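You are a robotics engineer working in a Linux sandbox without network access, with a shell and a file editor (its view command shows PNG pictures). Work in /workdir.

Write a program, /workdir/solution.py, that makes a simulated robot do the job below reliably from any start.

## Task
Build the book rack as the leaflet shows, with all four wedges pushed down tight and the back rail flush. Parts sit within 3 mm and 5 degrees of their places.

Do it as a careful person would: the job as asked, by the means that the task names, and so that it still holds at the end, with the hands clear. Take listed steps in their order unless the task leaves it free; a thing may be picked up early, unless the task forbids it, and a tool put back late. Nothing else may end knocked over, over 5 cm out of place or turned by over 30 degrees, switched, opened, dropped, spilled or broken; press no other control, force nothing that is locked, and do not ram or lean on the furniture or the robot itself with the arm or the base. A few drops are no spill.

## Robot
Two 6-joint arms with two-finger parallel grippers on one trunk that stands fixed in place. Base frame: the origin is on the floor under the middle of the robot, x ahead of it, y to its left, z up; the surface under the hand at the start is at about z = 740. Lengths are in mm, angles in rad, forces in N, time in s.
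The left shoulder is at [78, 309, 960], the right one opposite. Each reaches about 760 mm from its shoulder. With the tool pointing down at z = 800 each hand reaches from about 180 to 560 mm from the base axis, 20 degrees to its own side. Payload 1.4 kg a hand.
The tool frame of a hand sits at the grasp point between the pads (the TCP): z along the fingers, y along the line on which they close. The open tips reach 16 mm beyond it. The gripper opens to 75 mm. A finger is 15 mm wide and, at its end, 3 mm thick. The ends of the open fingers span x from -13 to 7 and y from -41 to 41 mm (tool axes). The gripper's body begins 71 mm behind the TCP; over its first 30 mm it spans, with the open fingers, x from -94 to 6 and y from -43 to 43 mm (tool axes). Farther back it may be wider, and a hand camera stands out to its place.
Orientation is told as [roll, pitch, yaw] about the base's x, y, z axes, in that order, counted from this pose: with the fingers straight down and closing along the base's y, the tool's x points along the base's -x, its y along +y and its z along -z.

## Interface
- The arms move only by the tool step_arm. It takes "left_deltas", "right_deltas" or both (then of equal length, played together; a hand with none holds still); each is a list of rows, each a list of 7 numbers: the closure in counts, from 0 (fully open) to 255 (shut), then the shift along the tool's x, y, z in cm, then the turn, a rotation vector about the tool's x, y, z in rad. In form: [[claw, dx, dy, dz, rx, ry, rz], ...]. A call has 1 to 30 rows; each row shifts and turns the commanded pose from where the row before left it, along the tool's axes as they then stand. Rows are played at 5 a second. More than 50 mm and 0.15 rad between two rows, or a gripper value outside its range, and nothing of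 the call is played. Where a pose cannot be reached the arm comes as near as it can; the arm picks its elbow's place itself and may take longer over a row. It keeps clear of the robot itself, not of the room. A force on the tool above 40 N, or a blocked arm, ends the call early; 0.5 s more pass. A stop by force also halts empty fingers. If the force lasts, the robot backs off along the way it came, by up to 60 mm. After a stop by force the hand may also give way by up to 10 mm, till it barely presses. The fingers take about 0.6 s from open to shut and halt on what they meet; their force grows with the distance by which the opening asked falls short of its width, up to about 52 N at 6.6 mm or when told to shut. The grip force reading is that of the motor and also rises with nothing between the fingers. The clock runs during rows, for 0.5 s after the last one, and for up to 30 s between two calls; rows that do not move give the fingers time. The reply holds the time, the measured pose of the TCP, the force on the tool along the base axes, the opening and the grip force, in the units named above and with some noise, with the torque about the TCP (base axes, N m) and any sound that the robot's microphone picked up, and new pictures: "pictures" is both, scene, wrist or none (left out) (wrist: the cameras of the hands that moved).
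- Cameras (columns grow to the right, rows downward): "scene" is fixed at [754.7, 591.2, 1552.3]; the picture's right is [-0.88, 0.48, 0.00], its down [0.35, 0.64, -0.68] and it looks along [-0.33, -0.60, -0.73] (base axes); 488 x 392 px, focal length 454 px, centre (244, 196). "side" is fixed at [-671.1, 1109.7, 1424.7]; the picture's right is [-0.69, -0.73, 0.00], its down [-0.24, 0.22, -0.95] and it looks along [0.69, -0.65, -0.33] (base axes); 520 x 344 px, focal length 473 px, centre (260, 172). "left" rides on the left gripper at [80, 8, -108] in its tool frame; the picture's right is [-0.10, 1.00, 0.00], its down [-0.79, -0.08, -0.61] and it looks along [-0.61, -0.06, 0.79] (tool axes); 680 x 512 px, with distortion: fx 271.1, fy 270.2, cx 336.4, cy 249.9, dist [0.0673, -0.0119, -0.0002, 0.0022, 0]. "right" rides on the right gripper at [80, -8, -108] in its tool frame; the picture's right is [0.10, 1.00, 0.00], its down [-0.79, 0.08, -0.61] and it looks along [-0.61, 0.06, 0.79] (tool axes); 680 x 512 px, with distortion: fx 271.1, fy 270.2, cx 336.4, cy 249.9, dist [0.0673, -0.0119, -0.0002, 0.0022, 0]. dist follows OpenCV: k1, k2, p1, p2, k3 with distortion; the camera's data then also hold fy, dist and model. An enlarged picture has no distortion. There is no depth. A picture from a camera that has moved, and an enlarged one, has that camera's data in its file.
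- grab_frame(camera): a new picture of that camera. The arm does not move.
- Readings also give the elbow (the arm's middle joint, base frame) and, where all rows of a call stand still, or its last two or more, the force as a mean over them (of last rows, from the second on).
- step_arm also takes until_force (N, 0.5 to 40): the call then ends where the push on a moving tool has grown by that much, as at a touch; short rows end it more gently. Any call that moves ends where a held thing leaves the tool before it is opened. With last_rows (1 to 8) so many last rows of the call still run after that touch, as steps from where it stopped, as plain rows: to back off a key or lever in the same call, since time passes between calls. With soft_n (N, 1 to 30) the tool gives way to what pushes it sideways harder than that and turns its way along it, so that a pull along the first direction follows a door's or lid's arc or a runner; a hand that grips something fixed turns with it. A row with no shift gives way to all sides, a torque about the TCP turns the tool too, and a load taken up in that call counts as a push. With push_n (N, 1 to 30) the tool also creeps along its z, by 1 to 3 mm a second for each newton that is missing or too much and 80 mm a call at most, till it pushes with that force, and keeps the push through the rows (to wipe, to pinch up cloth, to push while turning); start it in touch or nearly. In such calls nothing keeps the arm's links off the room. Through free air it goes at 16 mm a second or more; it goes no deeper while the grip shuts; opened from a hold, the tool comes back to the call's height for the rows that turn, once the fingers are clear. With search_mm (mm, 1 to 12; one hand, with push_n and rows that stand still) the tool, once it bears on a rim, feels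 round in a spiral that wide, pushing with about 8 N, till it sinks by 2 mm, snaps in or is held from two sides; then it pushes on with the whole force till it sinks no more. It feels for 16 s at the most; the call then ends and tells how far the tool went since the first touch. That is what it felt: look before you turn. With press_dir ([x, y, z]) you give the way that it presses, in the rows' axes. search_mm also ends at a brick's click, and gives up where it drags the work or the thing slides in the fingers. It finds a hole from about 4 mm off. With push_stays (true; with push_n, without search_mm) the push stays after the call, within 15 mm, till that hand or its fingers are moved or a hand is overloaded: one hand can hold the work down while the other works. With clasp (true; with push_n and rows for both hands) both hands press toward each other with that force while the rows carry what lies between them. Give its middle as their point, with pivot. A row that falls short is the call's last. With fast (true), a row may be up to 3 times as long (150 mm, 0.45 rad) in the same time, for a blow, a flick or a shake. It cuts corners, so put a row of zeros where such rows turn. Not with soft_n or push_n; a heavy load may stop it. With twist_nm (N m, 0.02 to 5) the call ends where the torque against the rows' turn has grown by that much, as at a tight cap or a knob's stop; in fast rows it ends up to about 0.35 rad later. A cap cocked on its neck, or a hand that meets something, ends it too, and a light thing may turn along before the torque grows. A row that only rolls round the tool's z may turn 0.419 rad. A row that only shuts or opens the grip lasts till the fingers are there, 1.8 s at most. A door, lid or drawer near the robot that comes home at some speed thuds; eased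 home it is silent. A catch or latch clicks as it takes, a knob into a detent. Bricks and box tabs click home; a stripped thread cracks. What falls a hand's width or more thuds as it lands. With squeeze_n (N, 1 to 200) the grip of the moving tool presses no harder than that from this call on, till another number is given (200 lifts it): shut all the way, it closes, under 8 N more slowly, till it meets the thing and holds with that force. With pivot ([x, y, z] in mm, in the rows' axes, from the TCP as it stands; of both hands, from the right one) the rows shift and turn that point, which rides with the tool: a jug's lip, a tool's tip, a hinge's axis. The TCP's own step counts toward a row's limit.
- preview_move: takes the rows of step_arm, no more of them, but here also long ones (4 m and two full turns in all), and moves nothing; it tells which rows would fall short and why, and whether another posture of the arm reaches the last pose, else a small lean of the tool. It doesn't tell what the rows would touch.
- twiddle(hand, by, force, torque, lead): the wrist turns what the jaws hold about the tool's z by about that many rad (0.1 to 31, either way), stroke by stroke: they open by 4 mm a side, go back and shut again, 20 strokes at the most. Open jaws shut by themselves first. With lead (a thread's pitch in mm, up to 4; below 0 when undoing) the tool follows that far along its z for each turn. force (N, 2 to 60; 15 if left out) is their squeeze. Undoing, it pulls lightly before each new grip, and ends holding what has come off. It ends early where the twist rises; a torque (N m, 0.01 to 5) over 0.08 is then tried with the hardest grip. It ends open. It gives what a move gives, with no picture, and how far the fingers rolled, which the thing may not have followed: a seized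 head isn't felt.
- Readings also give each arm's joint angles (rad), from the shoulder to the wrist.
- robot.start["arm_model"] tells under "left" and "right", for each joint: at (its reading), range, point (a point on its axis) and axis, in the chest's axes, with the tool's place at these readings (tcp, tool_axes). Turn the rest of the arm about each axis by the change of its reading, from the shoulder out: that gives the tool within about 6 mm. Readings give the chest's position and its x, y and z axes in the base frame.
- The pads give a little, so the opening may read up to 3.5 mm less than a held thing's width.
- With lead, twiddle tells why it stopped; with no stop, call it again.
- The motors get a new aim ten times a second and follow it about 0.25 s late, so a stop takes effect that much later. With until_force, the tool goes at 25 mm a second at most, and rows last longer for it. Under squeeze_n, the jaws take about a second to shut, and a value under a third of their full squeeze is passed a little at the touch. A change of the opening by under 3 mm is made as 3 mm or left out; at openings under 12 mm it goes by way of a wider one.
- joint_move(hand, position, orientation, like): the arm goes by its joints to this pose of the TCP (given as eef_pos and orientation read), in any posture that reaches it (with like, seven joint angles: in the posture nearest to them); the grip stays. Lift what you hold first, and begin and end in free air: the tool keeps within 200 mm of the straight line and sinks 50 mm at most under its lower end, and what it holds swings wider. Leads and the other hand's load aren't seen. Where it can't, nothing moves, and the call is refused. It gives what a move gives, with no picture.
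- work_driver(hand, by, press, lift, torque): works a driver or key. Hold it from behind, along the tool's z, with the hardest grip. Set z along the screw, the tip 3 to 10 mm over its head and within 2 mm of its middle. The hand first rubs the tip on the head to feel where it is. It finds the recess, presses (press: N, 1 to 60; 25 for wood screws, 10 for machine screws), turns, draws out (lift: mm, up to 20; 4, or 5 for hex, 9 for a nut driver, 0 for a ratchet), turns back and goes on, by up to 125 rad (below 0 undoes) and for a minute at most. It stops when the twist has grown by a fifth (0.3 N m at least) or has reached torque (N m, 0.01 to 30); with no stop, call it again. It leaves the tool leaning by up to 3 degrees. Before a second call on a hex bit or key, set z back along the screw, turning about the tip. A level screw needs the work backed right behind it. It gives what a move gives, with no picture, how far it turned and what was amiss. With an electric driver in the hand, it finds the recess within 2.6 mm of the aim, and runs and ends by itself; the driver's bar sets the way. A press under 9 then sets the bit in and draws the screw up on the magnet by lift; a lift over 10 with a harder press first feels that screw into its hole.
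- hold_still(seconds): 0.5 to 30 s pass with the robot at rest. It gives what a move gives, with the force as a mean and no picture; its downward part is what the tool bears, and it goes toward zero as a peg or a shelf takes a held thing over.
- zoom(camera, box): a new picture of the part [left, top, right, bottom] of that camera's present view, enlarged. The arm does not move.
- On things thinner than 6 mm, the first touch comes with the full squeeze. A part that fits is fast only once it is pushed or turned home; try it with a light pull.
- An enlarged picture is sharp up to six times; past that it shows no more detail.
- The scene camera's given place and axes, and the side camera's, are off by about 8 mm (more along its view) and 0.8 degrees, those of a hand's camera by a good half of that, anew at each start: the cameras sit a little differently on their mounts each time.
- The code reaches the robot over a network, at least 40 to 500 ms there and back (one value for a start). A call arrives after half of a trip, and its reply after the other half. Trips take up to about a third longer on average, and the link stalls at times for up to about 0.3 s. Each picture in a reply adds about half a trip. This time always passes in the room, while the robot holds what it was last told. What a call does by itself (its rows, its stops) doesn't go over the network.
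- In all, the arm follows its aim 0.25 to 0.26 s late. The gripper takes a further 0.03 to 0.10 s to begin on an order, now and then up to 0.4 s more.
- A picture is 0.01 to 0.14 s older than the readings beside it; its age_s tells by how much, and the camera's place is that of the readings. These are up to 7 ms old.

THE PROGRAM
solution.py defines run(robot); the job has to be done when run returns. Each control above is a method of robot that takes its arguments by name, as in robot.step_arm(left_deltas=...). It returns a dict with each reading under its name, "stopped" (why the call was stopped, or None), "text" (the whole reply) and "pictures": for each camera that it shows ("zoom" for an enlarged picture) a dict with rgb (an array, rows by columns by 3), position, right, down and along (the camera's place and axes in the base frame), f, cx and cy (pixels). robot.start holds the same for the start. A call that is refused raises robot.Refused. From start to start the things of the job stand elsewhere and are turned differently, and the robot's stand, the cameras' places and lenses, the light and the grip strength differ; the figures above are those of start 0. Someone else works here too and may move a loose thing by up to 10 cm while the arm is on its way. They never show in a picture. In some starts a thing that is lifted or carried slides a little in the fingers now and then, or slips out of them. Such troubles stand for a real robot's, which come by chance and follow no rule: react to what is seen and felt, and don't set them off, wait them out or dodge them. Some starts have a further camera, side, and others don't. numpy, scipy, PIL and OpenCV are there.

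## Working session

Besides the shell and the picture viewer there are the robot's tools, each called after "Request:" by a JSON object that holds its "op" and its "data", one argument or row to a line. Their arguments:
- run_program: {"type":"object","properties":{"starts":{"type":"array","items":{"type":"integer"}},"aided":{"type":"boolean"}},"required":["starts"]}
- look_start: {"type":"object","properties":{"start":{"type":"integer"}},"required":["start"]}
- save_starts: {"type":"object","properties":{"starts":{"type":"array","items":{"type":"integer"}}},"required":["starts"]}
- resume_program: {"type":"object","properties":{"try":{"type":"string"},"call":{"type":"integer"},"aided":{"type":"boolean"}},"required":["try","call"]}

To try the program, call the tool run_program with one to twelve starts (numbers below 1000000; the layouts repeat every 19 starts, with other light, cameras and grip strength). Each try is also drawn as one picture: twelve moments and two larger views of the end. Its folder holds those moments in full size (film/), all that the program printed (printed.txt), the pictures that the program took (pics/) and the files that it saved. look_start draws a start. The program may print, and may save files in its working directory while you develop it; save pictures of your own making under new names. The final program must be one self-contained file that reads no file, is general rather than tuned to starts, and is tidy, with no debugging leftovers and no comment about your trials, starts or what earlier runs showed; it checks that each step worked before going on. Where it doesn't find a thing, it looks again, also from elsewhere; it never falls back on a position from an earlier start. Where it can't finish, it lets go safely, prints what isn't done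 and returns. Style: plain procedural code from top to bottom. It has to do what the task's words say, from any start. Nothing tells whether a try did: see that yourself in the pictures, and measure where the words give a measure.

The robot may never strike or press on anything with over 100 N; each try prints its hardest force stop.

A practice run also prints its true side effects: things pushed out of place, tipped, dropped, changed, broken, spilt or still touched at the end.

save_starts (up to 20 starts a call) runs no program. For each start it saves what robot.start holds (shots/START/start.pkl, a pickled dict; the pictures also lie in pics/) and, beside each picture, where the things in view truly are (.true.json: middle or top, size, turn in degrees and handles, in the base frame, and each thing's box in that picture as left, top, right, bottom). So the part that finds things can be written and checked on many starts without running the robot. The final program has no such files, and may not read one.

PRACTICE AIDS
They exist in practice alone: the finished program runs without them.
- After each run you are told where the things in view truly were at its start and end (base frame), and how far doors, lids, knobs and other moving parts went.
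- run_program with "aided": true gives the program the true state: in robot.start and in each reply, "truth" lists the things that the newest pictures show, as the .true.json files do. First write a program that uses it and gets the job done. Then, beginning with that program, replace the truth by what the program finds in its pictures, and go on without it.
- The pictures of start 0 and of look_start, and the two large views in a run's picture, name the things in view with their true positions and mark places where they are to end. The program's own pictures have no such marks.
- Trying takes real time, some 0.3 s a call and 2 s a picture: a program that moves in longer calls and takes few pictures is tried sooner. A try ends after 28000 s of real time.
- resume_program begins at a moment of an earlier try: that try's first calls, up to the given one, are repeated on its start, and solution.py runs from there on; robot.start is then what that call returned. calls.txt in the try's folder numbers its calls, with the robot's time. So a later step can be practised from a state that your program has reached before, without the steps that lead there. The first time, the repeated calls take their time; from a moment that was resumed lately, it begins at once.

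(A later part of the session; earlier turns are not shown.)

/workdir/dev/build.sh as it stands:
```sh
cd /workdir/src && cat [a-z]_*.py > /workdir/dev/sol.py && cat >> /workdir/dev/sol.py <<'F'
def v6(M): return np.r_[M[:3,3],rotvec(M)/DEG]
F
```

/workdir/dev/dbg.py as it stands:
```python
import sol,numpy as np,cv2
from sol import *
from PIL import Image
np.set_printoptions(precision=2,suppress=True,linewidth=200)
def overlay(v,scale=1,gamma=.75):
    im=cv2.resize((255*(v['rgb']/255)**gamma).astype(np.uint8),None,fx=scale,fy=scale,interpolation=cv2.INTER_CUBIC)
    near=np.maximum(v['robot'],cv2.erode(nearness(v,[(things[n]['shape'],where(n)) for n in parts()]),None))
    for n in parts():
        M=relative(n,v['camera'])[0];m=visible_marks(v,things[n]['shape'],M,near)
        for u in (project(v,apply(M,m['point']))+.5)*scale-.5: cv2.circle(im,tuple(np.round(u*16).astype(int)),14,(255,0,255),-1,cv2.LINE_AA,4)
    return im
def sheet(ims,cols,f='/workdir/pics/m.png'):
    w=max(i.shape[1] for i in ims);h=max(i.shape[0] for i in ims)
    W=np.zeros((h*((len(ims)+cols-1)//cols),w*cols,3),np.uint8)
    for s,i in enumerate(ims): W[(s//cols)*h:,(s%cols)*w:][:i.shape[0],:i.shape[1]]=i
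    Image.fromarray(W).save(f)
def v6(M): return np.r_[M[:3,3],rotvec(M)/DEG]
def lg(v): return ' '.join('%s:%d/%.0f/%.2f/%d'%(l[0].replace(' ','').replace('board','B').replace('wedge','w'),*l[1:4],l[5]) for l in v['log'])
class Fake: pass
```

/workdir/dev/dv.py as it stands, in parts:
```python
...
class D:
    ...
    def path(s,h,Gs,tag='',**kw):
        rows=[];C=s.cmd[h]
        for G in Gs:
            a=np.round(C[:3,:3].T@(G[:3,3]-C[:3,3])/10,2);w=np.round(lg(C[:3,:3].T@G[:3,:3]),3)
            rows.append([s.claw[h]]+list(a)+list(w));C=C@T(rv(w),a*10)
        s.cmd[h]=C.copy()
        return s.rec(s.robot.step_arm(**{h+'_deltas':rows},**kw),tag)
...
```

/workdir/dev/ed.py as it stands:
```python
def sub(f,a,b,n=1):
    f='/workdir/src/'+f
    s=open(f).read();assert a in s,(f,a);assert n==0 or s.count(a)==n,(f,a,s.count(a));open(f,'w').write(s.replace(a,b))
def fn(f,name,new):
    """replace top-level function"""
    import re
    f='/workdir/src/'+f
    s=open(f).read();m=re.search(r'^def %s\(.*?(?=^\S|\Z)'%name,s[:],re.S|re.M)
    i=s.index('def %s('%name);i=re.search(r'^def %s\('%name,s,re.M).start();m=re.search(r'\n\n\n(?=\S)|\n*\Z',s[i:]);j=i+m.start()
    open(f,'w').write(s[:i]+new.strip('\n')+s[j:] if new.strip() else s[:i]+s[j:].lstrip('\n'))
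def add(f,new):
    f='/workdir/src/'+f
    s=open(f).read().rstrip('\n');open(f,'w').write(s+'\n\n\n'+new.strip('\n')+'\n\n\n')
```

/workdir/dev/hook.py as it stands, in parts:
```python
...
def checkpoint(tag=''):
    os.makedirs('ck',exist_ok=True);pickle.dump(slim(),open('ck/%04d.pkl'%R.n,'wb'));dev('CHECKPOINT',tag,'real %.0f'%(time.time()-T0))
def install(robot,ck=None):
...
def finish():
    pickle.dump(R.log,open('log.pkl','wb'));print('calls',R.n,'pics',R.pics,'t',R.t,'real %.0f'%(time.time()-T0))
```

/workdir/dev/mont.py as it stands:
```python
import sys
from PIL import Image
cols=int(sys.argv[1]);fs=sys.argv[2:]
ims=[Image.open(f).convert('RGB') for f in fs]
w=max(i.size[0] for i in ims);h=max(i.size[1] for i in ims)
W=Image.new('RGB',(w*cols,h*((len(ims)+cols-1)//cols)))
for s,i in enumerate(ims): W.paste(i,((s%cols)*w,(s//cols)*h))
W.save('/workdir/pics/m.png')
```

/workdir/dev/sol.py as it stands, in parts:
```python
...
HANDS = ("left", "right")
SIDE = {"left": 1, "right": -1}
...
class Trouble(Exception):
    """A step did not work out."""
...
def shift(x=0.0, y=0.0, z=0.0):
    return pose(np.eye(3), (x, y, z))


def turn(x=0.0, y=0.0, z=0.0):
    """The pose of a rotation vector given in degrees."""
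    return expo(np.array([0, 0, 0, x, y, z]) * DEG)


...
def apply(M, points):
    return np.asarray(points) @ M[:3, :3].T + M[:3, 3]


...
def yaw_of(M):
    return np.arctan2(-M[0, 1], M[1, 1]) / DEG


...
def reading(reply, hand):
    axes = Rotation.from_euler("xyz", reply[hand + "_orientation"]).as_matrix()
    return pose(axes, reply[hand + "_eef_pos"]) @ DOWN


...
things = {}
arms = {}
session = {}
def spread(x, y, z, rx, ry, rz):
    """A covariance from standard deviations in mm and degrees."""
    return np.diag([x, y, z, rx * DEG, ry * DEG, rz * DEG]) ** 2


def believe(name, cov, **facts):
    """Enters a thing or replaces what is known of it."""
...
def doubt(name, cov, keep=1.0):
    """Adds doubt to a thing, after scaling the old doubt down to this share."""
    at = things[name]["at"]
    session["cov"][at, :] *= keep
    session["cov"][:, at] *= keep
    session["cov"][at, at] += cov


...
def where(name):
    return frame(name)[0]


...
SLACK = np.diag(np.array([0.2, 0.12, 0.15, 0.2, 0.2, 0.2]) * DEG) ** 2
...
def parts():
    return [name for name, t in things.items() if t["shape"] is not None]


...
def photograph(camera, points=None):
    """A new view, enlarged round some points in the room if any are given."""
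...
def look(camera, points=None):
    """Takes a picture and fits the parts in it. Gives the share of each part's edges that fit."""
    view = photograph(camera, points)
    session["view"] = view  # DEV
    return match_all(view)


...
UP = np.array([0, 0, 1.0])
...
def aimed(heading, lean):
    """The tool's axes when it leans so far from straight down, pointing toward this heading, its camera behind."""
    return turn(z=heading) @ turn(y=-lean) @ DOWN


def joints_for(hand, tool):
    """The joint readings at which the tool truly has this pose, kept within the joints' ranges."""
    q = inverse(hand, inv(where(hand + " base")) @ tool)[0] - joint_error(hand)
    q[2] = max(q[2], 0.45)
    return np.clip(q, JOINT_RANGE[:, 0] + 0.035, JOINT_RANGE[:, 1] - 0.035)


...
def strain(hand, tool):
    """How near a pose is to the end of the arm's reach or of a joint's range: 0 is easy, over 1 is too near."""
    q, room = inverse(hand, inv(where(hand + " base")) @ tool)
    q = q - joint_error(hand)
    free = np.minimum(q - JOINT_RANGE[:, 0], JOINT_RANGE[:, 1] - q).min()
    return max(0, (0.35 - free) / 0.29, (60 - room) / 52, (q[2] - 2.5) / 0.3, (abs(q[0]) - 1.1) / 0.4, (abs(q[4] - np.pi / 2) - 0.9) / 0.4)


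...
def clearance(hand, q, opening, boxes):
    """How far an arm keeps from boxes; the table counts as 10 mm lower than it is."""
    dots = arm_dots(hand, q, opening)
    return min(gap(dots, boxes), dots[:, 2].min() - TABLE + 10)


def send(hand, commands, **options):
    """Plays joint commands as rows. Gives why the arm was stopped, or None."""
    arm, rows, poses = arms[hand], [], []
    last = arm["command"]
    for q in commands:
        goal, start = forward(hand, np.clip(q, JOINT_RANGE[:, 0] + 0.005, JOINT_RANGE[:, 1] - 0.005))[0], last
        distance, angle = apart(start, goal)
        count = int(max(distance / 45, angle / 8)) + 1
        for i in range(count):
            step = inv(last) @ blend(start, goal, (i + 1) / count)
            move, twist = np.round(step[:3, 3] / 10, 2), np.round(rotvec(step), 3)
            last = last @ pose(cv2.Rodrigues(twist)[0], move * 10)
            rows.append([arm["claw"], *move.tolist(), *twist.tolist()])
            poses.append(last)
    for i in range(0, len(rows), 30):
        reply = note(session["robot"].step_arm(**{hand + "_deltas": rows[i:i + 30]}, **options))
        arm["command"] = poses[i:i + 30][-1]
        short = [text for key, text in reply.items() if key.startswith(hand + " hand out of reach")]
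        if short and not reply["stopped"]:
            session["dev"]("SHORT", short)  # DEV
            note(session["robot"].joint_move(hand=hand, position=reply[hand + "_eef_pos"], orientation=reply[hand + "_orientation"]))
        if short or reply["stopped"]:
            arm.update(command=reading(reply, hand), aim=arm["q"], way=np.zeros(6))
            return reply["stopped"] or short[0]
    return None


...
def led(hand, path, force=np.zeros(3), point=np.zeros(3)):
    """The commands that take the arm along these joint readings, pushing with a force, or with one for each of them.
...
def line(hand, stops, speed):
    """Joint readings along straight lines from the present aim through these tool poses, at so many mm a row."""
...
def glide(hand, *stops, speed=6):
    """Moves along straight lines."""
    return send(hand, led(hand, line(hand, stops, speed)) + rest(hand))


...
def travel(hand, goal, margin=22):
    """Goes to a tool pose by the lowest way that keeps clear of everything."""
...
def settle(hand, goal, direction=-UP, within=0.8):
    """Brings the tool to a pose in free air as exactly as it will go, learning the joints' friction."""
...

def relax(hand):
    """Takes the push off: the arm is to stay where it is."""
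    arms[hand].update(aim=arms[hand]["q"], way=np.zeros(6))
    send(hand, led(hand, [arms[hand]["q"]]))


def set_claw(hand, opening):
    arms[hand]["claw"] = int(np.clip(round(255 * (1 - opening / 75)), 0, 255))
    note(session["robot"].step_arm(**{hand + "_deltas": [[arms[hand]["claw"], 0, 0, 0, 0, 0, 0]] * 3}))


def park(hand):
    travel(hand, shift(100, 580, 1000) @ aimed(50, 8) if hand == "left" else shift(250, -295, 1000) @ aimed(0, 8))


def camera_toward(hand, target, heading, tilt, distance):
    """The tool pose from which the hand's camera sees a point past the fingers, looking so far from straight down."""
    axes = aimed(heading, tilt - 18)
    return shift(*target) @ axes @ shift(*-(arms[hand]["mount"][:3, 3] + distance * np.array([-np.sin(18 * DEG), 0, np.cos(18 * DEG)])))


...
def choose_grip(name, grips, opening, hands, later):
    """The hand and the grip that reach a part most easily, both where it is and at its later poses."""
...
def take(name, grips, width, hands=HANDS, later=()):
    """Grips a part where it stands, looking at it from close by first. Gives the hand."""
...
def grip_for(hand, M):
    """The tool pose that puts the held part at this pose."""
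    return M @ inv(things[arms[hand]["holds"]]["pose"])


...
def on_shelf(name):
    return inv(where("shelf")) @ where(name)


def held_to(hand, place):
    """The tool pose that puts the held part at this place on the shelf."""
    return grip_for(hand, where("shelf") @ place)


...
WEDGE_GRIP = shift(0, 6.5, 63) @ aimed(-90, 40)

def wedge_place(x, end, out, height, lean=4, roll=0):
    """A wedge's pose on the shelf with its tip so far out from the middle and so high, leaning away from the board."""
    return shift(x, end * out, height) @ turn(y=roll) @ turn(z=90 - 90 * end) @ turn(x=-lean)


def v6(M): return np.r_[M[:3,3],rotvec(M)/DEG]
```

View /workdir/pics/m.png

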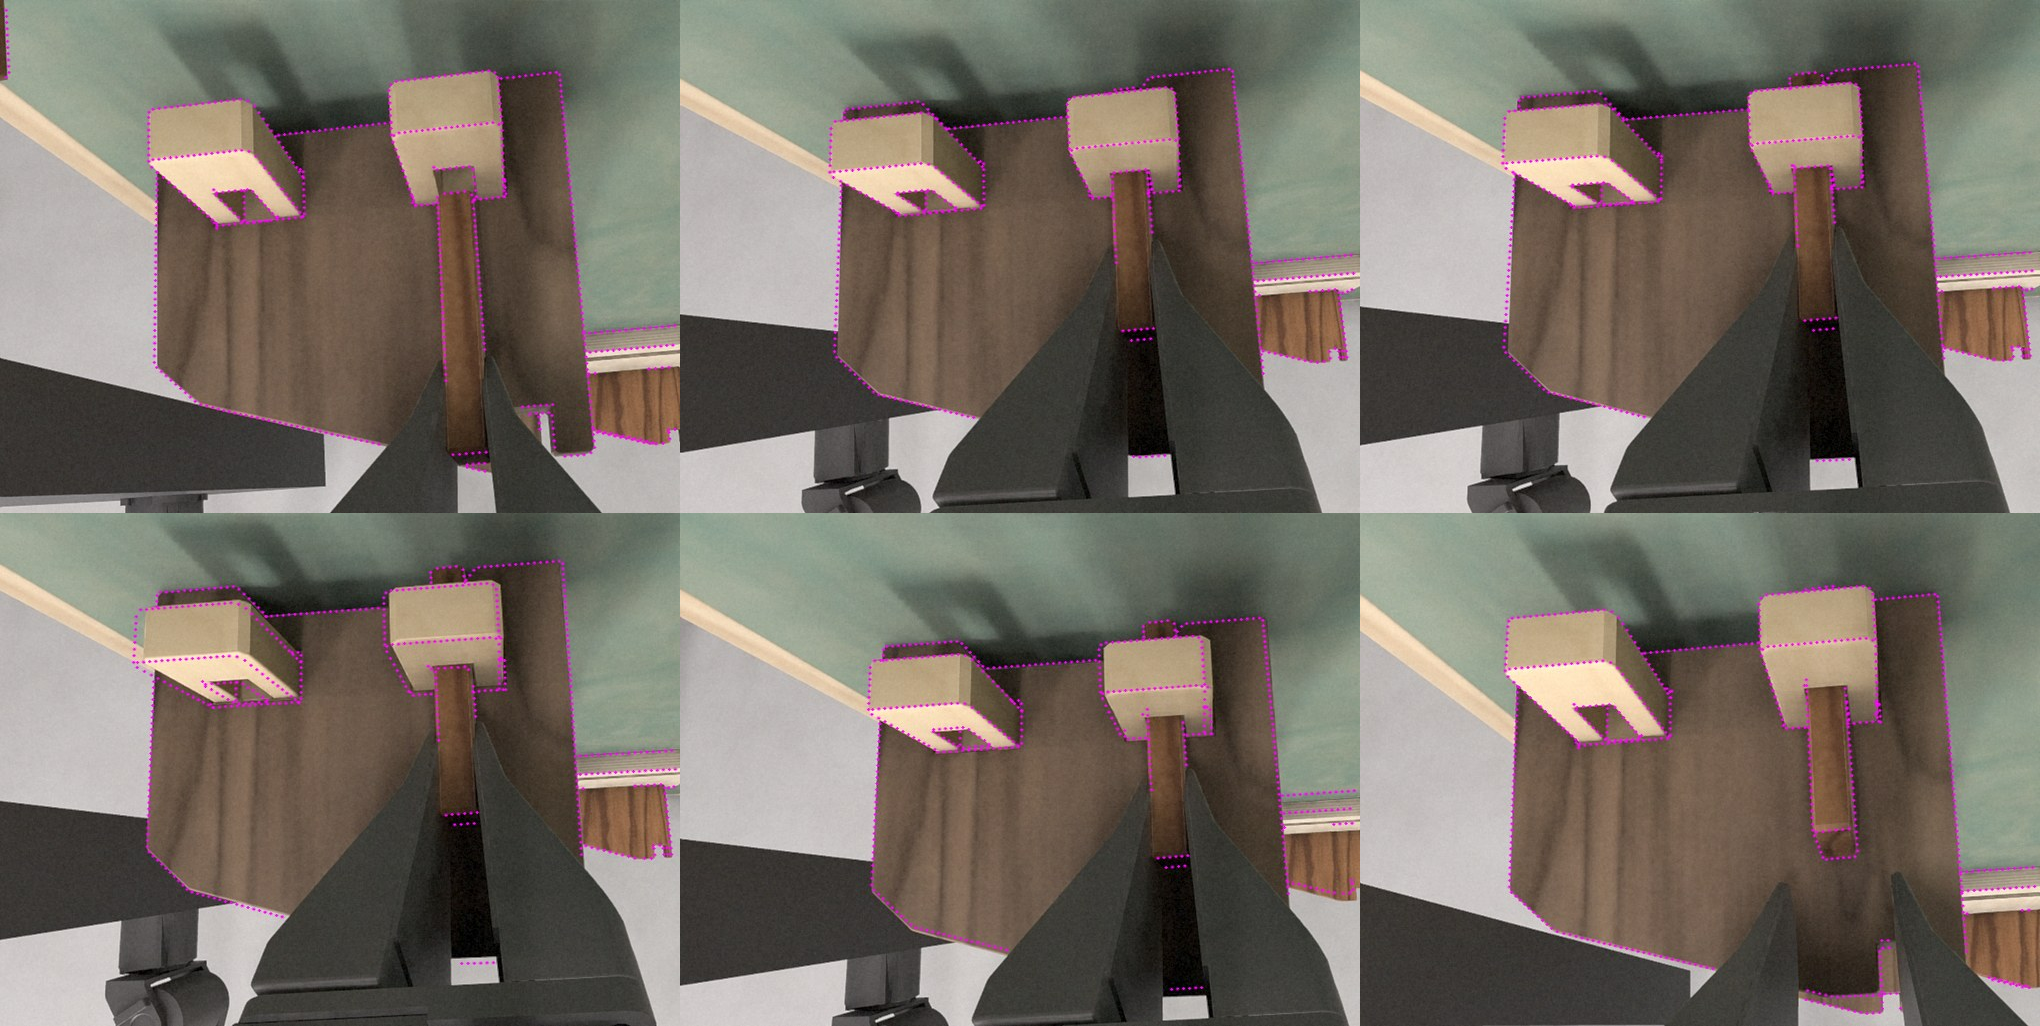

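```bash
cd /workdir; cat > solution.py <<'E'
import sys
sys.path.insert(0,'/workdir/dev')
import sol,hook
from sol import *
from hook import dev
def run(robot):
    R=hook.install(robot,'/workdir/runs/018_start16/ck/0138.pkl')
    try:
        P=np.array([750,10,825.])
        g=camera_toward('left',P,-15,62,330)
        print(strain('left',g))
        travel('left',g)
        v=photograph('left');cv2.imwrite('a.png',v['rgb'][...,::-1])
        for i,y in enumerate((100,10,-80)):
            for j,(x,z) in enumerate(((755,810),(800,905))):
                v=photograph('left',np.array([(x,y-5,z),(x,y+5,z)]));cv2.imwrite('z%d%d.png'%(j,i),v['rgb'][::-1,::-1,::-1])
    except Trouble as e: print(e)
    finally: hook.finish()
E
```

```text
(no output)
```

Request:
{"op": "resume_program", "data": {
  "try": "018_start16",
  "call": 138
}}

```text
start 16: the program ran to its end; ended at 375 s after 9 calls; force stops 0; side effects: none; picture: runs/022_start16/film.png
truly, at the start (base frame, mm): maple shelf middle [544.0, -61.0, 759.0], turned 108.0 degrees; walnut end board middle [515.0, 255.0, 806.0], turned -90.0 degrees; walnut end board middle [515.0, -315.0, 806.0], turned -90.0 degrees; cherry wedge middle [340.0, 260.0, 782.0], turned -90.0 degrees; cherry wedge middle [340.0, 210.0, 782.0], turned -90.0 degrees; cherry wedge middle [340.0, 160.0, 782.0], turned -90.0 degrees; cherry wedge middle [340.0, 110.0, 782.0], turned -90.0 degrees; cherry divider middle [515.0, -385.0, 793.0], turned -90.0 degrees; notched back rail middle [315.0, -62.0, 754.0], turned -74.0 degrees; cherry cap middle [370.0, 490.0, 749.0], turned -90.0 degrees; cherry cap middle [425.0, 490.0, 749.0], turned -90.0 degrees; cherry cap middle [480.0, 490.0, 749.0],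 turned -90.0 degrees
truly, at the end (base frame, mm): maple shelf middle [351.0, -121.0, 759.0], turned 89.0 degrees; walnut end board middle [353.0, -3.0, 800.0], turned -91.0 degrees; walnut end board middle [350.0, -239.0, 800.0], turned -91.0 degrees; cherry wedge middle [340.0, 260.0, 782.0], turned -90.0 degrees; cherry wedge middle [340.0, 210.0, 782.0], turned -90.0 degrees; cherry wedge middle [340.0, 160.0, 782.0], turned -90.0 degrees; cherry wedge middle [340.0, 110.0, 782.0], turned -90.0 degrees; cherry divider middle [515.0, -385.0, 793.0], turned -90.0 degrees; notched back rail middle [420.0, -478.0, 754.0], turned -180.0 degrees; book rack leaflet middle [784.0, 17.0, 873.0], turned -96.0 degrees
truly, parts that move: light switch rocker turns from -7 (shut) to 7 (open) degrees: 7 at the start, 7 to 7 on the way, 7 at the end
0.4803753420591356
calls 147 pics 7 t 372.8 real 14
```

```bash
cd /workdir; python3 dev/mont.py 3 runs/022*/z1?.png runs/022*/z0?.png
```

```text
(no output)
```

View /workdir/pics/m.png

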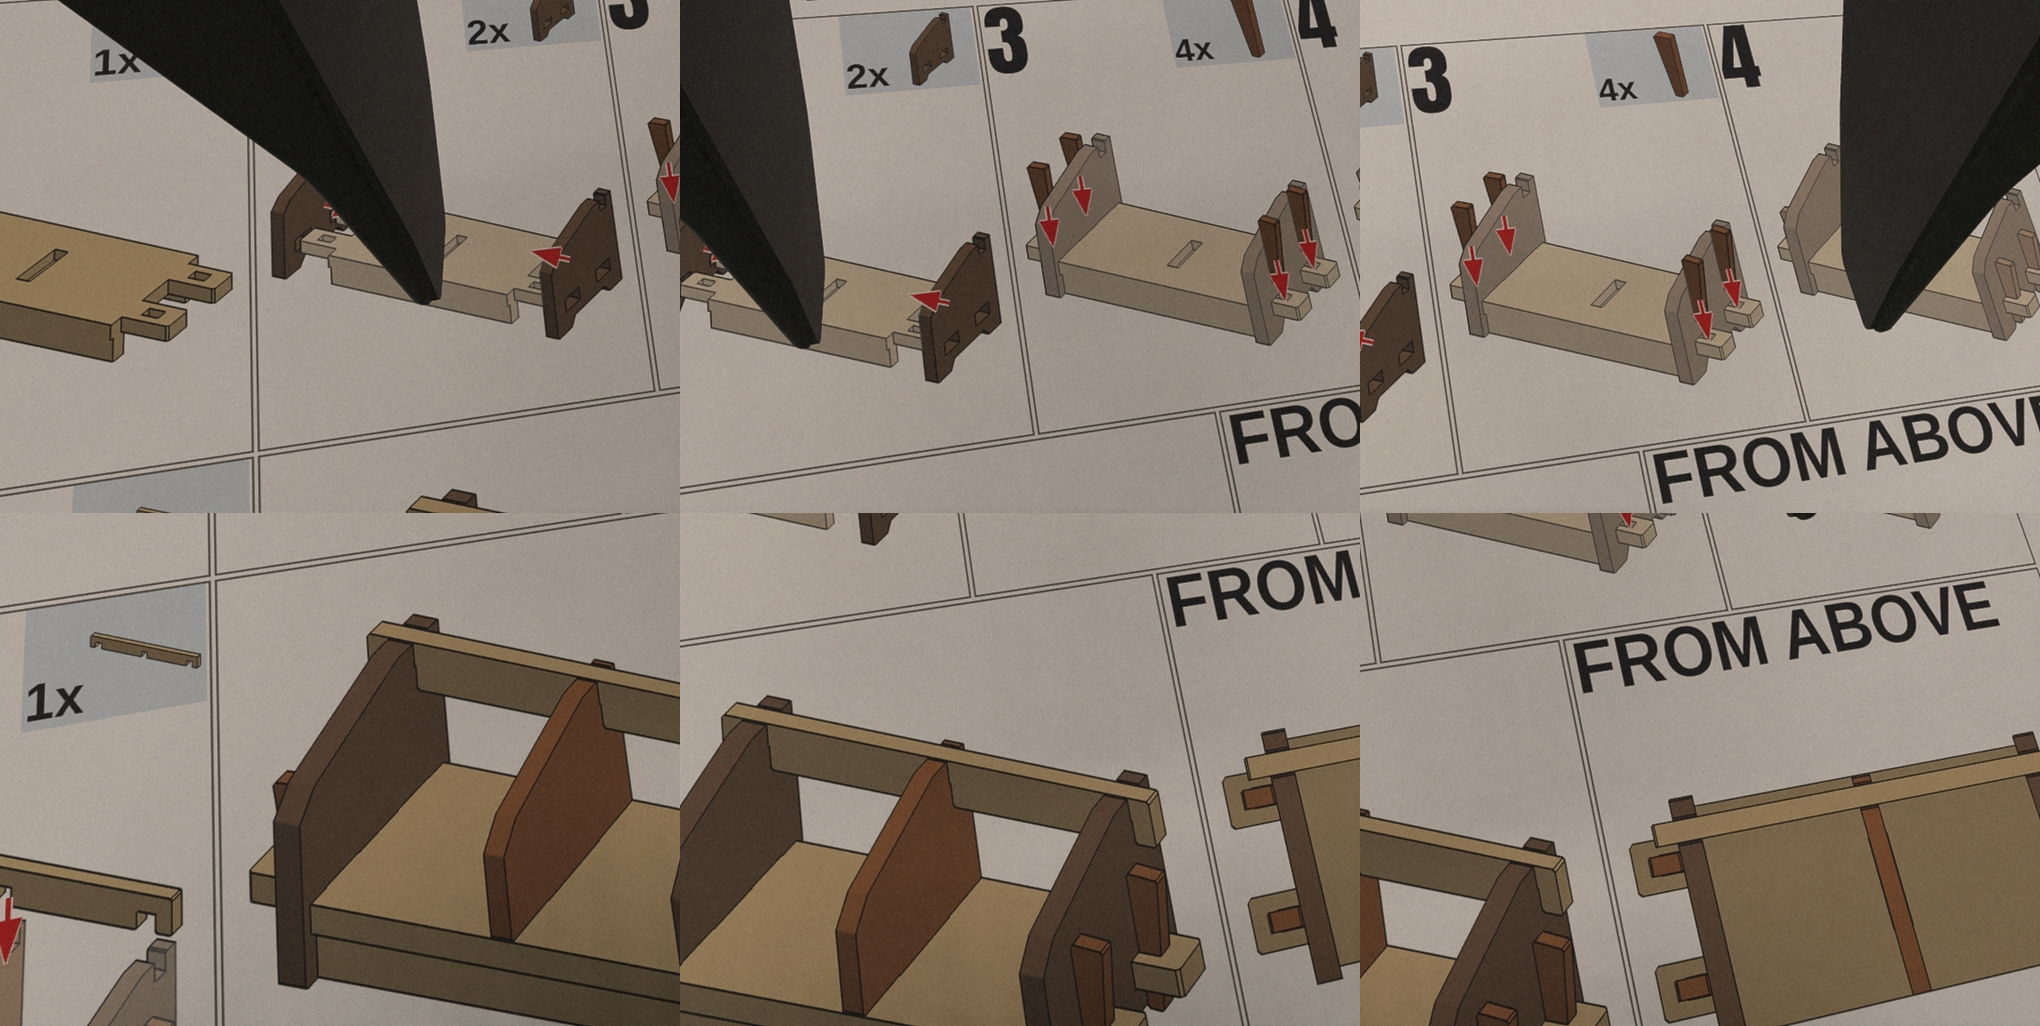

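```bash
cd /workdir; python3 - <<'E'
import cv2,numpy as np
im=cv2.imread('/workdir/runs/022_start16/z01.png')[170:512,0:560]
im=cv2.resize((255*(im/255)**.5).astype(np.uint8),None,fx=3.5,fy=3.5,interpolation=cv2.INTER_CUBIC)
cv2.imwrite('/workdir/pics/m.png',im)
E
```

```text
(no output)
```

View /workdir/pics/m.png

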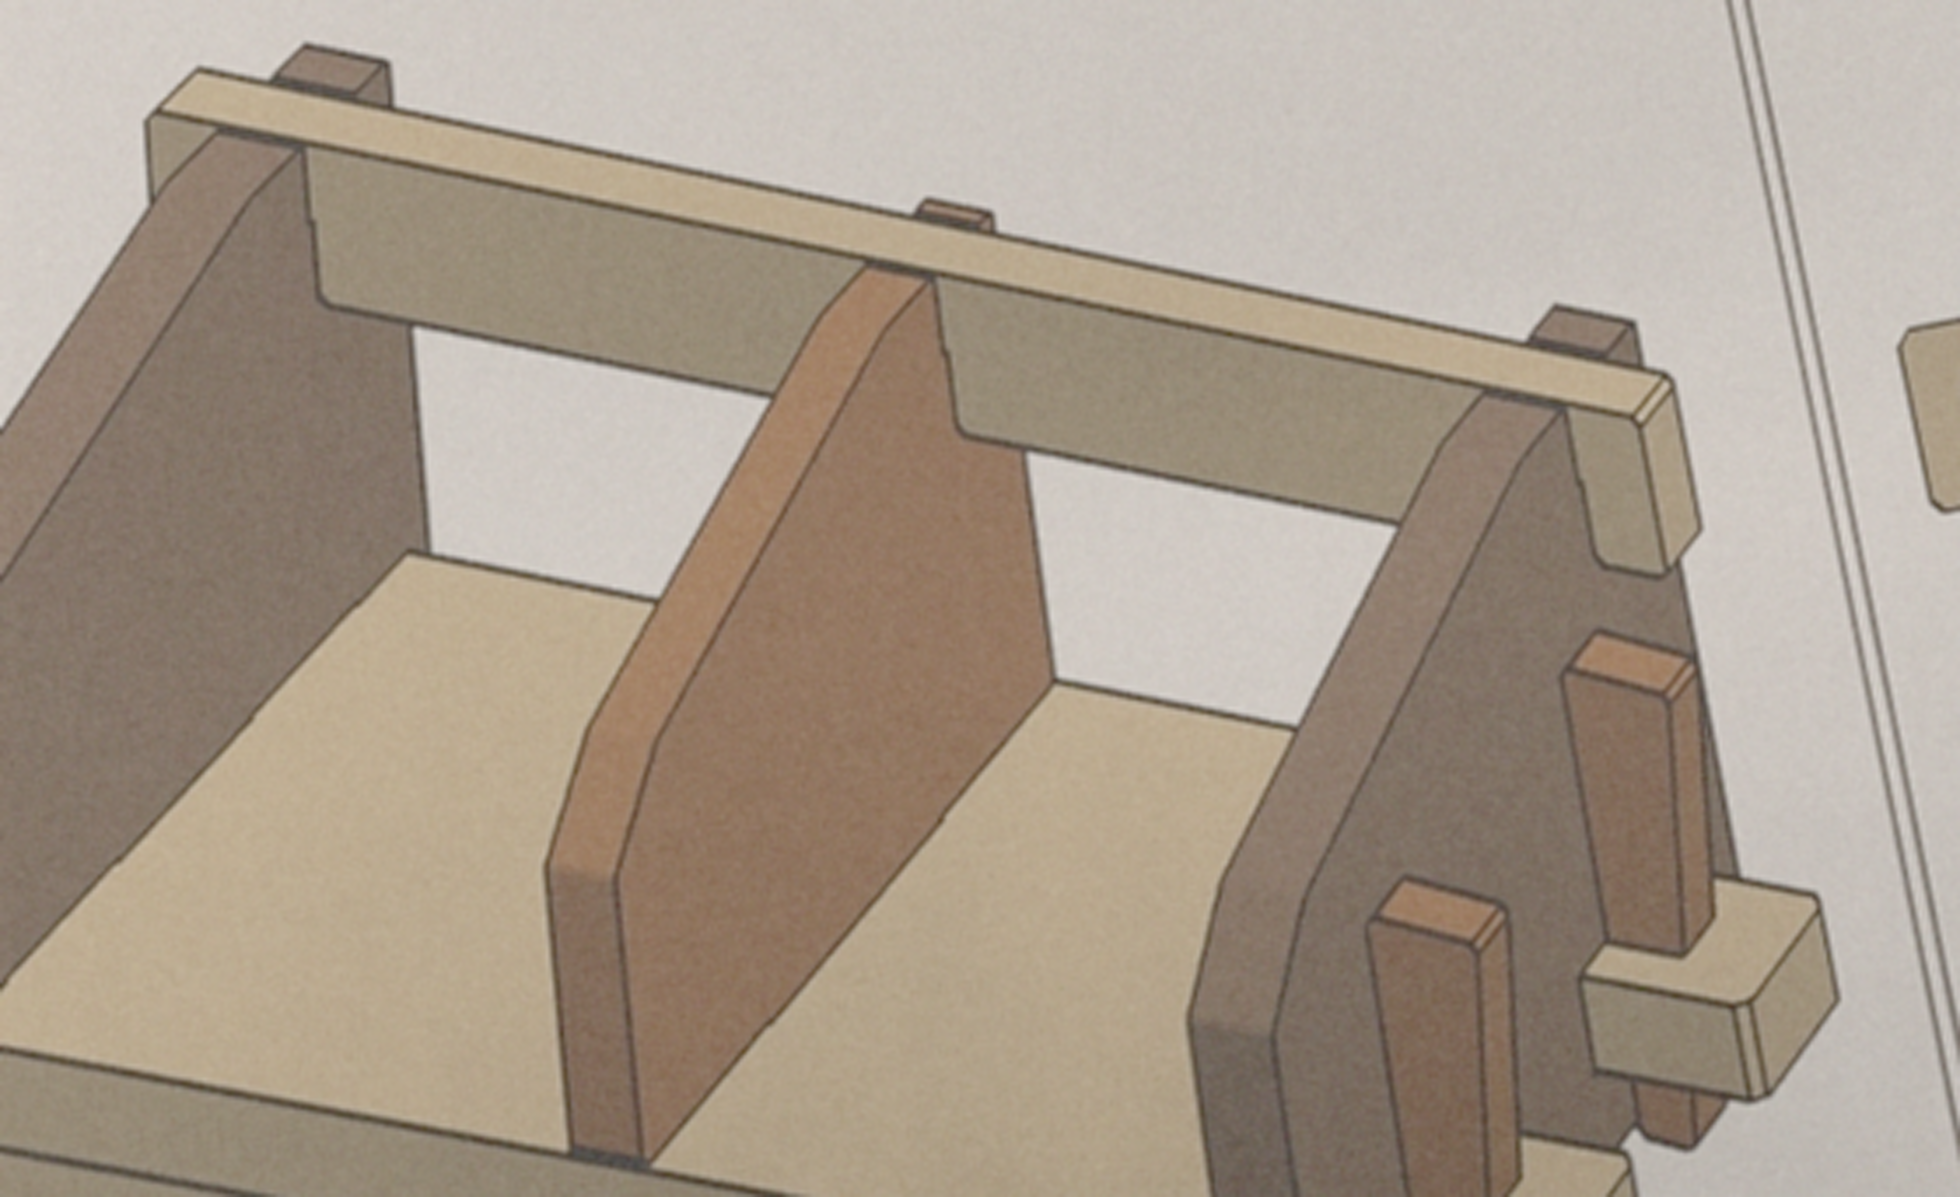

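```bash
cd /workdir; python3 - <<'E'
import numpy as np
from scipy.optimize import least_squares
P=[((66,125,120),(305,44)),((66,110,120),(387,61)),((55,139,120),(197,68)),((43,139,120),(148,113)),((66,-110,120),(1556,306)),((66,-125,120),(1634,322)),
((55,-139,120),(1670,373)),((43,-139,120),(1640,419)),((43,-139,92),(1670,578)),((60,110,39),(409,550)),((60,-6,39),(1054,681)),((-60,-6,39),(645,1166)),((-60,6,39),(571,1150)),
((18,-125,39),(1582,975)),((18,-125,25),(1597,1071)),((18,-155,39),(1745,1008)),((46,-155,39),(1820,895)),((18,-155,25),(1760,1103))]
X=np.array([p[0] for p in P],float);U=np.array([p[1] for p in P],float)
A=[]
for x,u in zip(np.c_[X,np.ones(len(X))],U): A+=[np.r_[x,0*x,-u[0]*x[:3]],np.r_[0*x,x,-u[1]*x[:3]]]
m=np.linalg.lstsq(np.array(A),U.ravel(),rcond=None)[0];M=np.r_[m,1].reshape(3,4)
pr=lambda x:(lambda p:p[:2]/p[2])(M@np.r_[x,1])
print(np.round([pr(x)-u for x,u in zip(X,U)],1).tolist())
for n,x,u in (('head in',27,(1565,672)),('head in back',37,(1597,633)),('head out',27,(1672,697)),('tip in',27,(1638,1137)),('tip out',27,(1693,1150)),('front head in',-37,(1369,921)),('front head out',-37,(1478,947)),('hole out',27,(1683,957)),('hole in',27,(1606,941))):
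    print(n,least_squares(lambda v:pr([x,*v])-u,[-125,50]).x.round(1))
E
```

```text
[[2.1, 1.4], [0.9, 1.3], [-4.0, -0.5], [2.4, -3.8], [-2.5, -0.8], [-2.4, -0.5], [3.6, 2.2], [-0.4, -1.3], [0.1, 0.2], [-0.4, 1.0], [-0.6, 0.2], [-1.4, 0.1], [2.2, 2.4], [-3.1, 2.2], [-2.6, -6.0], [-0.6, 2.2], [5.7, 4.6], [1.0, -5.0]]
head in [-126.4   83.8]
head in back [-127.    84.2]
head out [-146.2   83.2]
tip in [-124.4    7.7]
tip out [-134.2    7.4]
front head in [-126.1   83.5]
front head out [-145.6   82.8]
hole out [-139.   39.]
hole in [-125.    39.1]
```

```bash
cd /workdir; cat > /tmp/e.py <<'E'
import sys;sys.path.insert(0,'/workdir/dev')
from ed import *
fn('e_motion.py','shove','''
def shove(hand, stops, force, point=np.zeros(3), speed=3):
    """Moves along straight lines, or stays, while the push at a point of the held part changes evenly to this force."""
    arm = arms[hand]
    path = line(hand, stops, speed) + [arm["aim"]] * 0 if stops else [arm["aim"]] * int(2 + norm(force - arm["push"]) / 2.5)
    forces = np.linspace(arm["push"], force, len(path) + 1)[1:]
    arm["push"] = forces[-1]
    return send(hand, led(hand, path, forces, apply(things[arm["holds"]]["pose"], point)))
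'''.replace(' + [arm["aim"]] * 0',''))
fn('e_motion.py','relax','''
def relax(hand):
    """Takes the push off: the arm is to stay where it is."""
    arm = arms[hand]
    if norm(arm["push"]) > 6:
        arm["way"] = np.zeros(6)
        shove(hand, [], 0 * UP)
        doubt(hand + " slack", 4 * SLACK)
    arm.update(aim=arm["q"], way=np.zeros(6), push=np.zeros(3))
    send(hand, led(hand, [arm["q"]]))
''')
sub('e_motion.py','''arm.update(command=reading(reply, hand), aim=arm["q"], way=np.zeros(6))''','''arm.update(command=reading(reply, hand), aim=arm["q"], way=np.zeros(6), push=np.zeros(3))''')
fn('g_hands.py','release','''
def release(hand, parent, place, cov, play, away=(0, 0, 40)):
    """Opens the hand and lifts it away. The part is then taken to be at this place on its parent."""
    name = arms[hand]["holds"]
    relax(hand)
    set_claw(hand, arms[hand]["opening"] + 18)
    arms[hand]["holds"] = None
    believe(name, cov, parent=parent, pose=place, play=play)
    glide(hand, shift(*away) @ where(hand))
''')
fn('h_steps.py','inspect','''
def inspect(points, touched=(), hands=HANDS):
    """Looks at some points of the rack with the hands' cameras. Parts that were touched may have moved."""
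    for name in touched:
        doubt(name, things[name]["play"])
    fits = [look(hand, apply(where("shelf"), points)) for hand in hands]
    return {name: max(fit.get(name) or 0 for fit in fits) for name in parts()}
''')
add('h_steps.py','''
def corners(*ranges):
    return [(x, y, z) for x in ranges[0] for y in ranges[1] for z in ranges[2]]


def ease_in(hand, mouth, corner, tilt, depth, points, watchers):
    """Works the held part into a tight opening: tilted, one corner first, over to the walls beside it, then straight down.

    mouth is the part's place on the shelf when it is level with the rim."""
    name, corner = arms[hand]["holds"], np.array(corner, float)
    toward = np.sign(corner) * (1, 1, 0)

    def tool(share, back, height):
        return held_to(hand, shift(z=height) @ mouth @ shift(*corner - back * toward) @ turn(*share * np.array(tilt)) @ shift(*-corner))

    travel(hand, tool(1, 4, 18))
    inspect(points, [name], watchers)
    for _ in range(6):
        settle(hand, tool(1, 2.5, 6), within=1.3)
        inspect(points, (), watchers)
        session["dev"]("hover", v6(inv(tool(1, 2.5, 6)) @ where(hand)), v6(inv(mouth) @ on_shelf(name)))  # DEV
        sideways = (where("shelf") @ mouth)[:3, :3] @ toward / norm(toward)
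        shove(hand, [tool(1, 2.5, -2)], -1.5 * UP, corner, 2)
        if session.get("slow"): inspect(points, (), watchers); session["dev"]("down", v6(inv(mouth) @ on_shelf(name)))  # DEV
        shove(hand, [tool(1, 0, -3)], 2 * sideways - 1.5 * UP, corner, 0.7)
        if session.get("slow"): inspect(points, (), watchers); session["dev"]("wall", v6(inv(mouth) @ on_shelf(name)))  # DEV
        shove(hand, [tool(0, 0, -5)], 2 * sideways - 2 * UP, corner)
        if session.get("slow"): inspect(points, (), watchers); session["dev"]("straight", v6(inv(mouth) @ on_shelf(name)))  # DEV
        shove(hand, [tool(0, 0.3, -depth)], -3 * UP, corner)
        inspect(points, ["shelf"], watchers)
        session["dev"]("in", v6(inv(mouth) @ on_shelf(name)))  # DEV
        if on_shelf(name)[2, 3] < mouth[2, 3] - 6:
            return
        relax(hand)
        glide(hand, tool(0, 1, 10), tool(1, 3, 12))
    raise Trouble("the %s does not go in" % name)


def stand_wedge(hand, taker):
    """Stands the held wedge on its tip on the shelf, where the taker can get the right grip on it."""
    name, options = arms[hand]["holds"], []
    for x, y, yaw in corners((-35, 0, 35), (-60, -30, 30, 60), range(0, 360, 15)):
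        M = where("shelf") @ shift(x, y, 39) @ turn(z=yaw)
        for other in (M @ WEDGE_GRIP, M @ turn(z=180) @ WEDGE_GRIP):
            options.append((max(strain(hand, grip_for(hand, M)), strain(taker, other)) + abs(x) / 200, M, other))
    boxes = [(things[n]["shape"]["boxes"], where(n)) for n in parts() if n != name]
    for cost, M, other in sorted(options, key=lambda option: option[0])[:60]:
        room = [clearance(h, joints_for(h, shift(z=20 * (h == hand)) @ tool), 34, boxes) for h, tool in ((hand, grip_for(hand, M)), (taker, other))]
        if cost < 1.1 and min(room) > 15:
            break
    else:
        raise Trouble("there is no place to hand the %s over" % name)
    spot = inv(where("shelf")) @ M
    session["dev"]("station", cost, v6(spot))  # DEV
    points = apply(spot, corners((-50, 50), (-50, 50), (0, 90)))
    travel(hand, held_to(hand, shift(z=25) @ spot))
    inspect(points, [name], [hand])
    settle(hand, held_to(hand, shift(z=8) @ spot), within=1.3)
    inspect(points, (), [hand])
    shove(hand, [held_to(hand, shift(z=-2) @ spot)], -1 * UP, speed=2)
    inspect(points, (), [hand])
    session["dev"]("stood", v6(inv(spot) @ on_shelf(name)))  # DEV
    here = on_shelf(name)
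    release(hand, "shelf", shift(*here[:2, 3], 39) @ turn(z=yaw_of(here)), spread(1.5, 1.5, 0.1, 0.1, 0.1, 2), spread(1, 1, 0, 0, 0, 2))
    inspect(points, (), [hand])
    park(hand)


def fetch_wedge(name, hand):
    """Gets a wedge into a hand, gripped so that the fingers will clear the end board."""
    try:
        choose_grip(name, [(WEDGE_GRIP, 0)], 34, [hand], ())
    except Trouble:
        carrier = take(name, [(shift(0, 3, 66) @ aimed(-90, lean), abs(lean - 25) / 100) for lean in (0, 12, 25, 40)], 10)
        glide(carrier, shift(z=40) @ where(carrier))
        stand_wedge(carrier, hand)
    take(name, [(WEDGE_GRIP, 0)], 10, [hand])
    glide(hand, shift(z=40) @ where(hand))


def fit_wedge(name, hand, x):
    """Step 3: puts a wedge through a tenon and pushes it down tight."""
    end = SIDE[hand]
    points = corners((-60, 60), (120 * end, 160 * end), (10, 115))
    fetch_wedge(name, hand)
    mouth = wedge_place(x, end, 129.5, 39, 5)
    side = min((1, -1), key=lambda side: strain(hand, held_to(hand, mouth @ turn(y=8 * side))))
    ease_in(hand, mouth, (5 * side, -4.5, 0), (-2, 8 * side, 0), 15, points, [hand])
    shove(hand, [held_to(hand, wedge_place(x, end, 129.8, 9))], -3 * UP)
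    for force in (17, 20, 23, 26, 29):
        arms[hand].update(aim=arms[hand]["q"], way=np.zeros(6))
        shove(hand, [], -force * UP)
        relax(hand)
        inspect(points, ["shelf", name], [hand])
        session["dev"]("pressed", force, v6(on_shelf(name)))  # DEV
        if on_shelf(name)[2, 3] < 7.5:
            break
    release(hand, "shelf", wedge_place(x, end, 129.4, 7), spread(0.4, 0.3, 2, 0.5, 1, 1), spread(0, 0, 1, 0, 0, 0), (0, 12 * end, 40))
    inspect(points, (), [hand])
    session["dev"]("left", v6(on_shelf(name)))  # DEV
    park(hand)
''')
sub('h_steps.py','''def wedge_place(x, end, out, height, lean=4, roll=0):''','''def wedge_place(x, end, out, height, lean=4):''')
sub('h_steps.py','''height) @ turn(y=roll) @ turn(z=90''','''height) @ turn(z=90''')
E
python3 /tmp/e.py; sh dev/build.sh
cat > solution.py <<'E'
import sys
sys.path.insert(0,'/workdir/dev')
import sol,hook
from sol import *
from hook import dev
def run(robot):
    R=hook.install(robot,'/workdir/runs/018_start16/ck/0138.pkl')
    for h in HANDS: arms[h]['push']=np.zeros(3)
    session['slow']=1
    try:
        for name,hand,x in (('wedge 4','right',32),('wedge 3','right',-32),('wedge 2','left',32),('wedge 1','left',-32)):
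            fit_wedge(name,hand,x);hook.checkpoint(name)
    except Trouble as e: print(e)
    finally: hook.finish()
E
```

```text
(no output)
```

Request:
{"op": "resume_program", "data": {
  "try": "018_start16",
  "call": 138
}}

```text
start 16: the program ran to its end; ended at 752 s after 184 calls; force stops 0; side effects: none; picture: runs/023_start16/film.png
truly, at the start (base frame, mm): maple shelf middle [544.0, -61.0, 759.0], turned 108.0 degrees; walnut end board middle [515.0, 255.0, 806.0], turned -90.0 degrees; walnut end board middle [515.0, -315.0, 806.0], turned -90.0 degrees; cherry wedge middle [340.0, 260.0, 782.0], turned -90.0 degrees; cherry wedge middle [340.0, 210.0, 782.0], turned -90.0 degrees; cherry wedge middle [340.0, 160.0, 782.0], turned -90.0 degrees; cherry wedge middle [340.0, 110.0, 782.0], turned -90.0 degrees; cherry divider middle [515.0, -385.0, 793.0], turned -90.0 degrees; notched back rail middle [315.0, -62.0, 754.0], turned -74.0 degrees; cherry cap middle [370.0, 490.0, 749.0], turned -90.0 degrees; cherry cap middle [425.0, 490.0, 749.0], turned -90.0 degrees; cherry cap middle [480.0, 490.0, 749.0], turned -90.0 degrees
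truly, at the end (base frame, mm): maple shelf middle [351.0, -120.0, 759.0], turned 89.0 degrees; walnut end board middle [353.0, -3.0, 800.0], turned -91.0 degrees; walnut end board middle [349.0, -238.0, 800.0], turned -91.0 degrees; cherry wedge middle [381.0, -253.0, 784.0], turned 89.0 degrees; cherry wedge middle [317.0, -252.0, 784.0], turned -91.0 degrees; cherry wedge middle [385.0, 11.0, 783.0], turned -91.0 degrees; cherry wedge middle [321.0, 12.0, 782.0], turned -91.0 degrees; cherry divider middle [515.0, -385.0, 793.0], turned -90.0 degrees; notched back rail middle [420.0, -478.0, 754.0], turned -180.0 degrees; grooved post middle [370.0, 730.0, 826.0], turned 180.0 degrees; notched strip middle [370.0, 600.0, 748.0], turned -90.0 degrees; cherry cap middle [370.0, 490.0, 749.0], turned -90.0 degrees; notched strip middle [425.0, 600.0, 748.0], turned -90.0 degrees; cherry cap middle [425.0, 490.0, 749.0], turned -90.0 degrees; notched strip middle [480.0, 600.0, 748.0], turned -90.0 degrees
calls 322 pics 51 t 751.8 real 682
```

```bash
cd /workdir; grep -v ' see \| settle ' runs/023*/dev.txt
```

```text
138 0 grip wedge 4 0.0 left 0
147 386 grasp error [-0.15 -1.19 -0.58  0.59  0.02 -0.07]
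148 387 closed 9.2 [-0.14 -0.84 -0.51  0.41  0.01  0.03]
150 391 station 0.0 [ 0. 30. 39.  0.  0. 60.]
158 412 stood [ 1.93  1.6  -0.78  0.5  -0.33  0.34]
164 428 grip wedge 4 0.0 right 0
172 447 grasp error [-1.75 -0.36 -1.26  0.15 -0.02  0.02]
173 448 closed 9.2 [-1.8  -0.39 -1.11  0.22 -0.03  0.1 ]
181 475 hover [-0.7   0.88 -1.71  0.14 -0.26 -0.04] [ 2.94  2.32  8.37 -2.26 -7.87 -0.08]
183 477 down [ 3.53  4.95  0.67 -1.89 -8.25 -0.03]
185 480 wall [ 0.14  3.43 -4.89 -1.91 -8.45 -0.19]
187 484 straight [-0.72  1.17 -8.8  -0.29 -0.16  0.03]
189 486 in [  0.05   3.91 -17.94   0.6    0.31   0.63]
194 494 pressed 17 [  31.39 -130.5     8.68   -1.12    6.19 -179.69]
198 501 pressed 20 [  31.59 -130.39    7.82   -0.88    6.27 -179.45]
202 508 pressed 23 [  31.61 -130.31    7.03   -0.83    6.14 -179.38]
206 514 left [  32.12 -129.37    6.14    0.16   -6.61  178.91]
207 521 CHECKPOINT wedge 4 real 261
207 521 grip wedge 3 0.0 right 180
207 521 grip wedge 3 0.0 right 0
214 539 grasp error [ 0.68 -0.81 -2.01 -0.04  0.08  0.  ]
215 540 closed 9.2 [ 0.4  -0.92 -2.03 -0.01  0.08 -0.08]
224 565 hover [ 0.74  0.14 -1.31  0.2  -0.55  0.09] [ 2.36  2.78  7.14 -2.53 -7.91 -0.23]
226 568 down [ 1.97  5.02 -0.32 -1.61 -8.1  -0.01]
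228 570 wall [ 0.63  1.14 -5.22 -2.   -8.5  -0.12]
230 574 straight [-0.12  0.98 -6.85 -0.13 -0.03  0.2 ]
232 576 in [  0.41   3.86 -17.91   0.64  -0.02   0.18]
237 584 pressed 17 [ -32.26 -130.67    6.35    0.48    5.25 -178.98]
241 590 left [ -32.08 -129.37    6.34   -0.3    -6.23  179.4 ]
242 598 CHECKPOINT wedge 3 real 394
242 598 grip wedge 2 0.0 left 0
242 598 grip wedge 2 0.0 left 0
249 615 grasp error [ 1.25 -1.43  1.85  0.31  0.13 -0.69]
250 616 closed 9.2 [ 0.96 -1.04  1.98  0.34  0.13 -0.52]
257 632 hover [-0.45  0.64 -0.76 -0.2   0.04 -0.18] [-1.64  2.18  7.27 -1.95  7.96  0.26]
259 634 down [-4.14  3.32  0.1  -1.76  8.53  0.32]
261 637 wall [-0.05  0.33 -4.95 -2.02  8.32  0.15]
263 640 straight [ 0.56  1.04 -9.7   0.38  0.21  0.15]
265 642 in [ -0.16   3.98 -21.71   1.07  -0.22   0.33]
270 650 pressed 17 [ 31.88 131.24   4.35  -2.6   -0.22   0.62]
274 656 left [ 31.95 129.32   5.27  -4.14  -0.29   0.7 ]
276 665 CHECKPOINT wedge 2 real 521
276 665 grip wedge 1 0.0 left 0
276 665 grip wedge 1 0.0 left 0
284 685 grasp error [ 0.57  0.14 -0.18  0.17  0.2   0.07]
285 687 closed 9.2 [ 0.54  0.14 -0.23  0.05  0.2   0.07]
291 696 hover [-0.56 -0.03  0.77 -0.11  0.6  -0.12] [-2.51  1.71  6.23 -1.39  8.    0.12]
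293 699 down [-5.45  3.73  0.98 -1.97  8.86  0.3 ]
295 701 wall [ 0.24  0.34 -2.35 -2.5   8.21 -0.  ]
297 705 straight [ 0.48  0.71 -9.18  0.44  0.24  0.21]
299 707 in [ -0.19   2.89 -17.91   0.33  -0.12   0.21]
304 715 pressed 17 [-32.   130.31  14.61  -3.69  -0.07   0.51]
308 722 pressed 20 [-32.03 130.3   13.67  -2.91  -0.11   0.37]
312 730 pressed 23 [-32.32 130.39  11.4   -1.7   -0.19   0.56]
316 738 pressed 26 [-32.26 134.65   7.11   1.49  -0.64  -0.65]
320 743 left [-32.15 129.28   4.72  -3.77  -0.79  -0.08]
322 752 CHECKPOINT wedge 1 real 682
```

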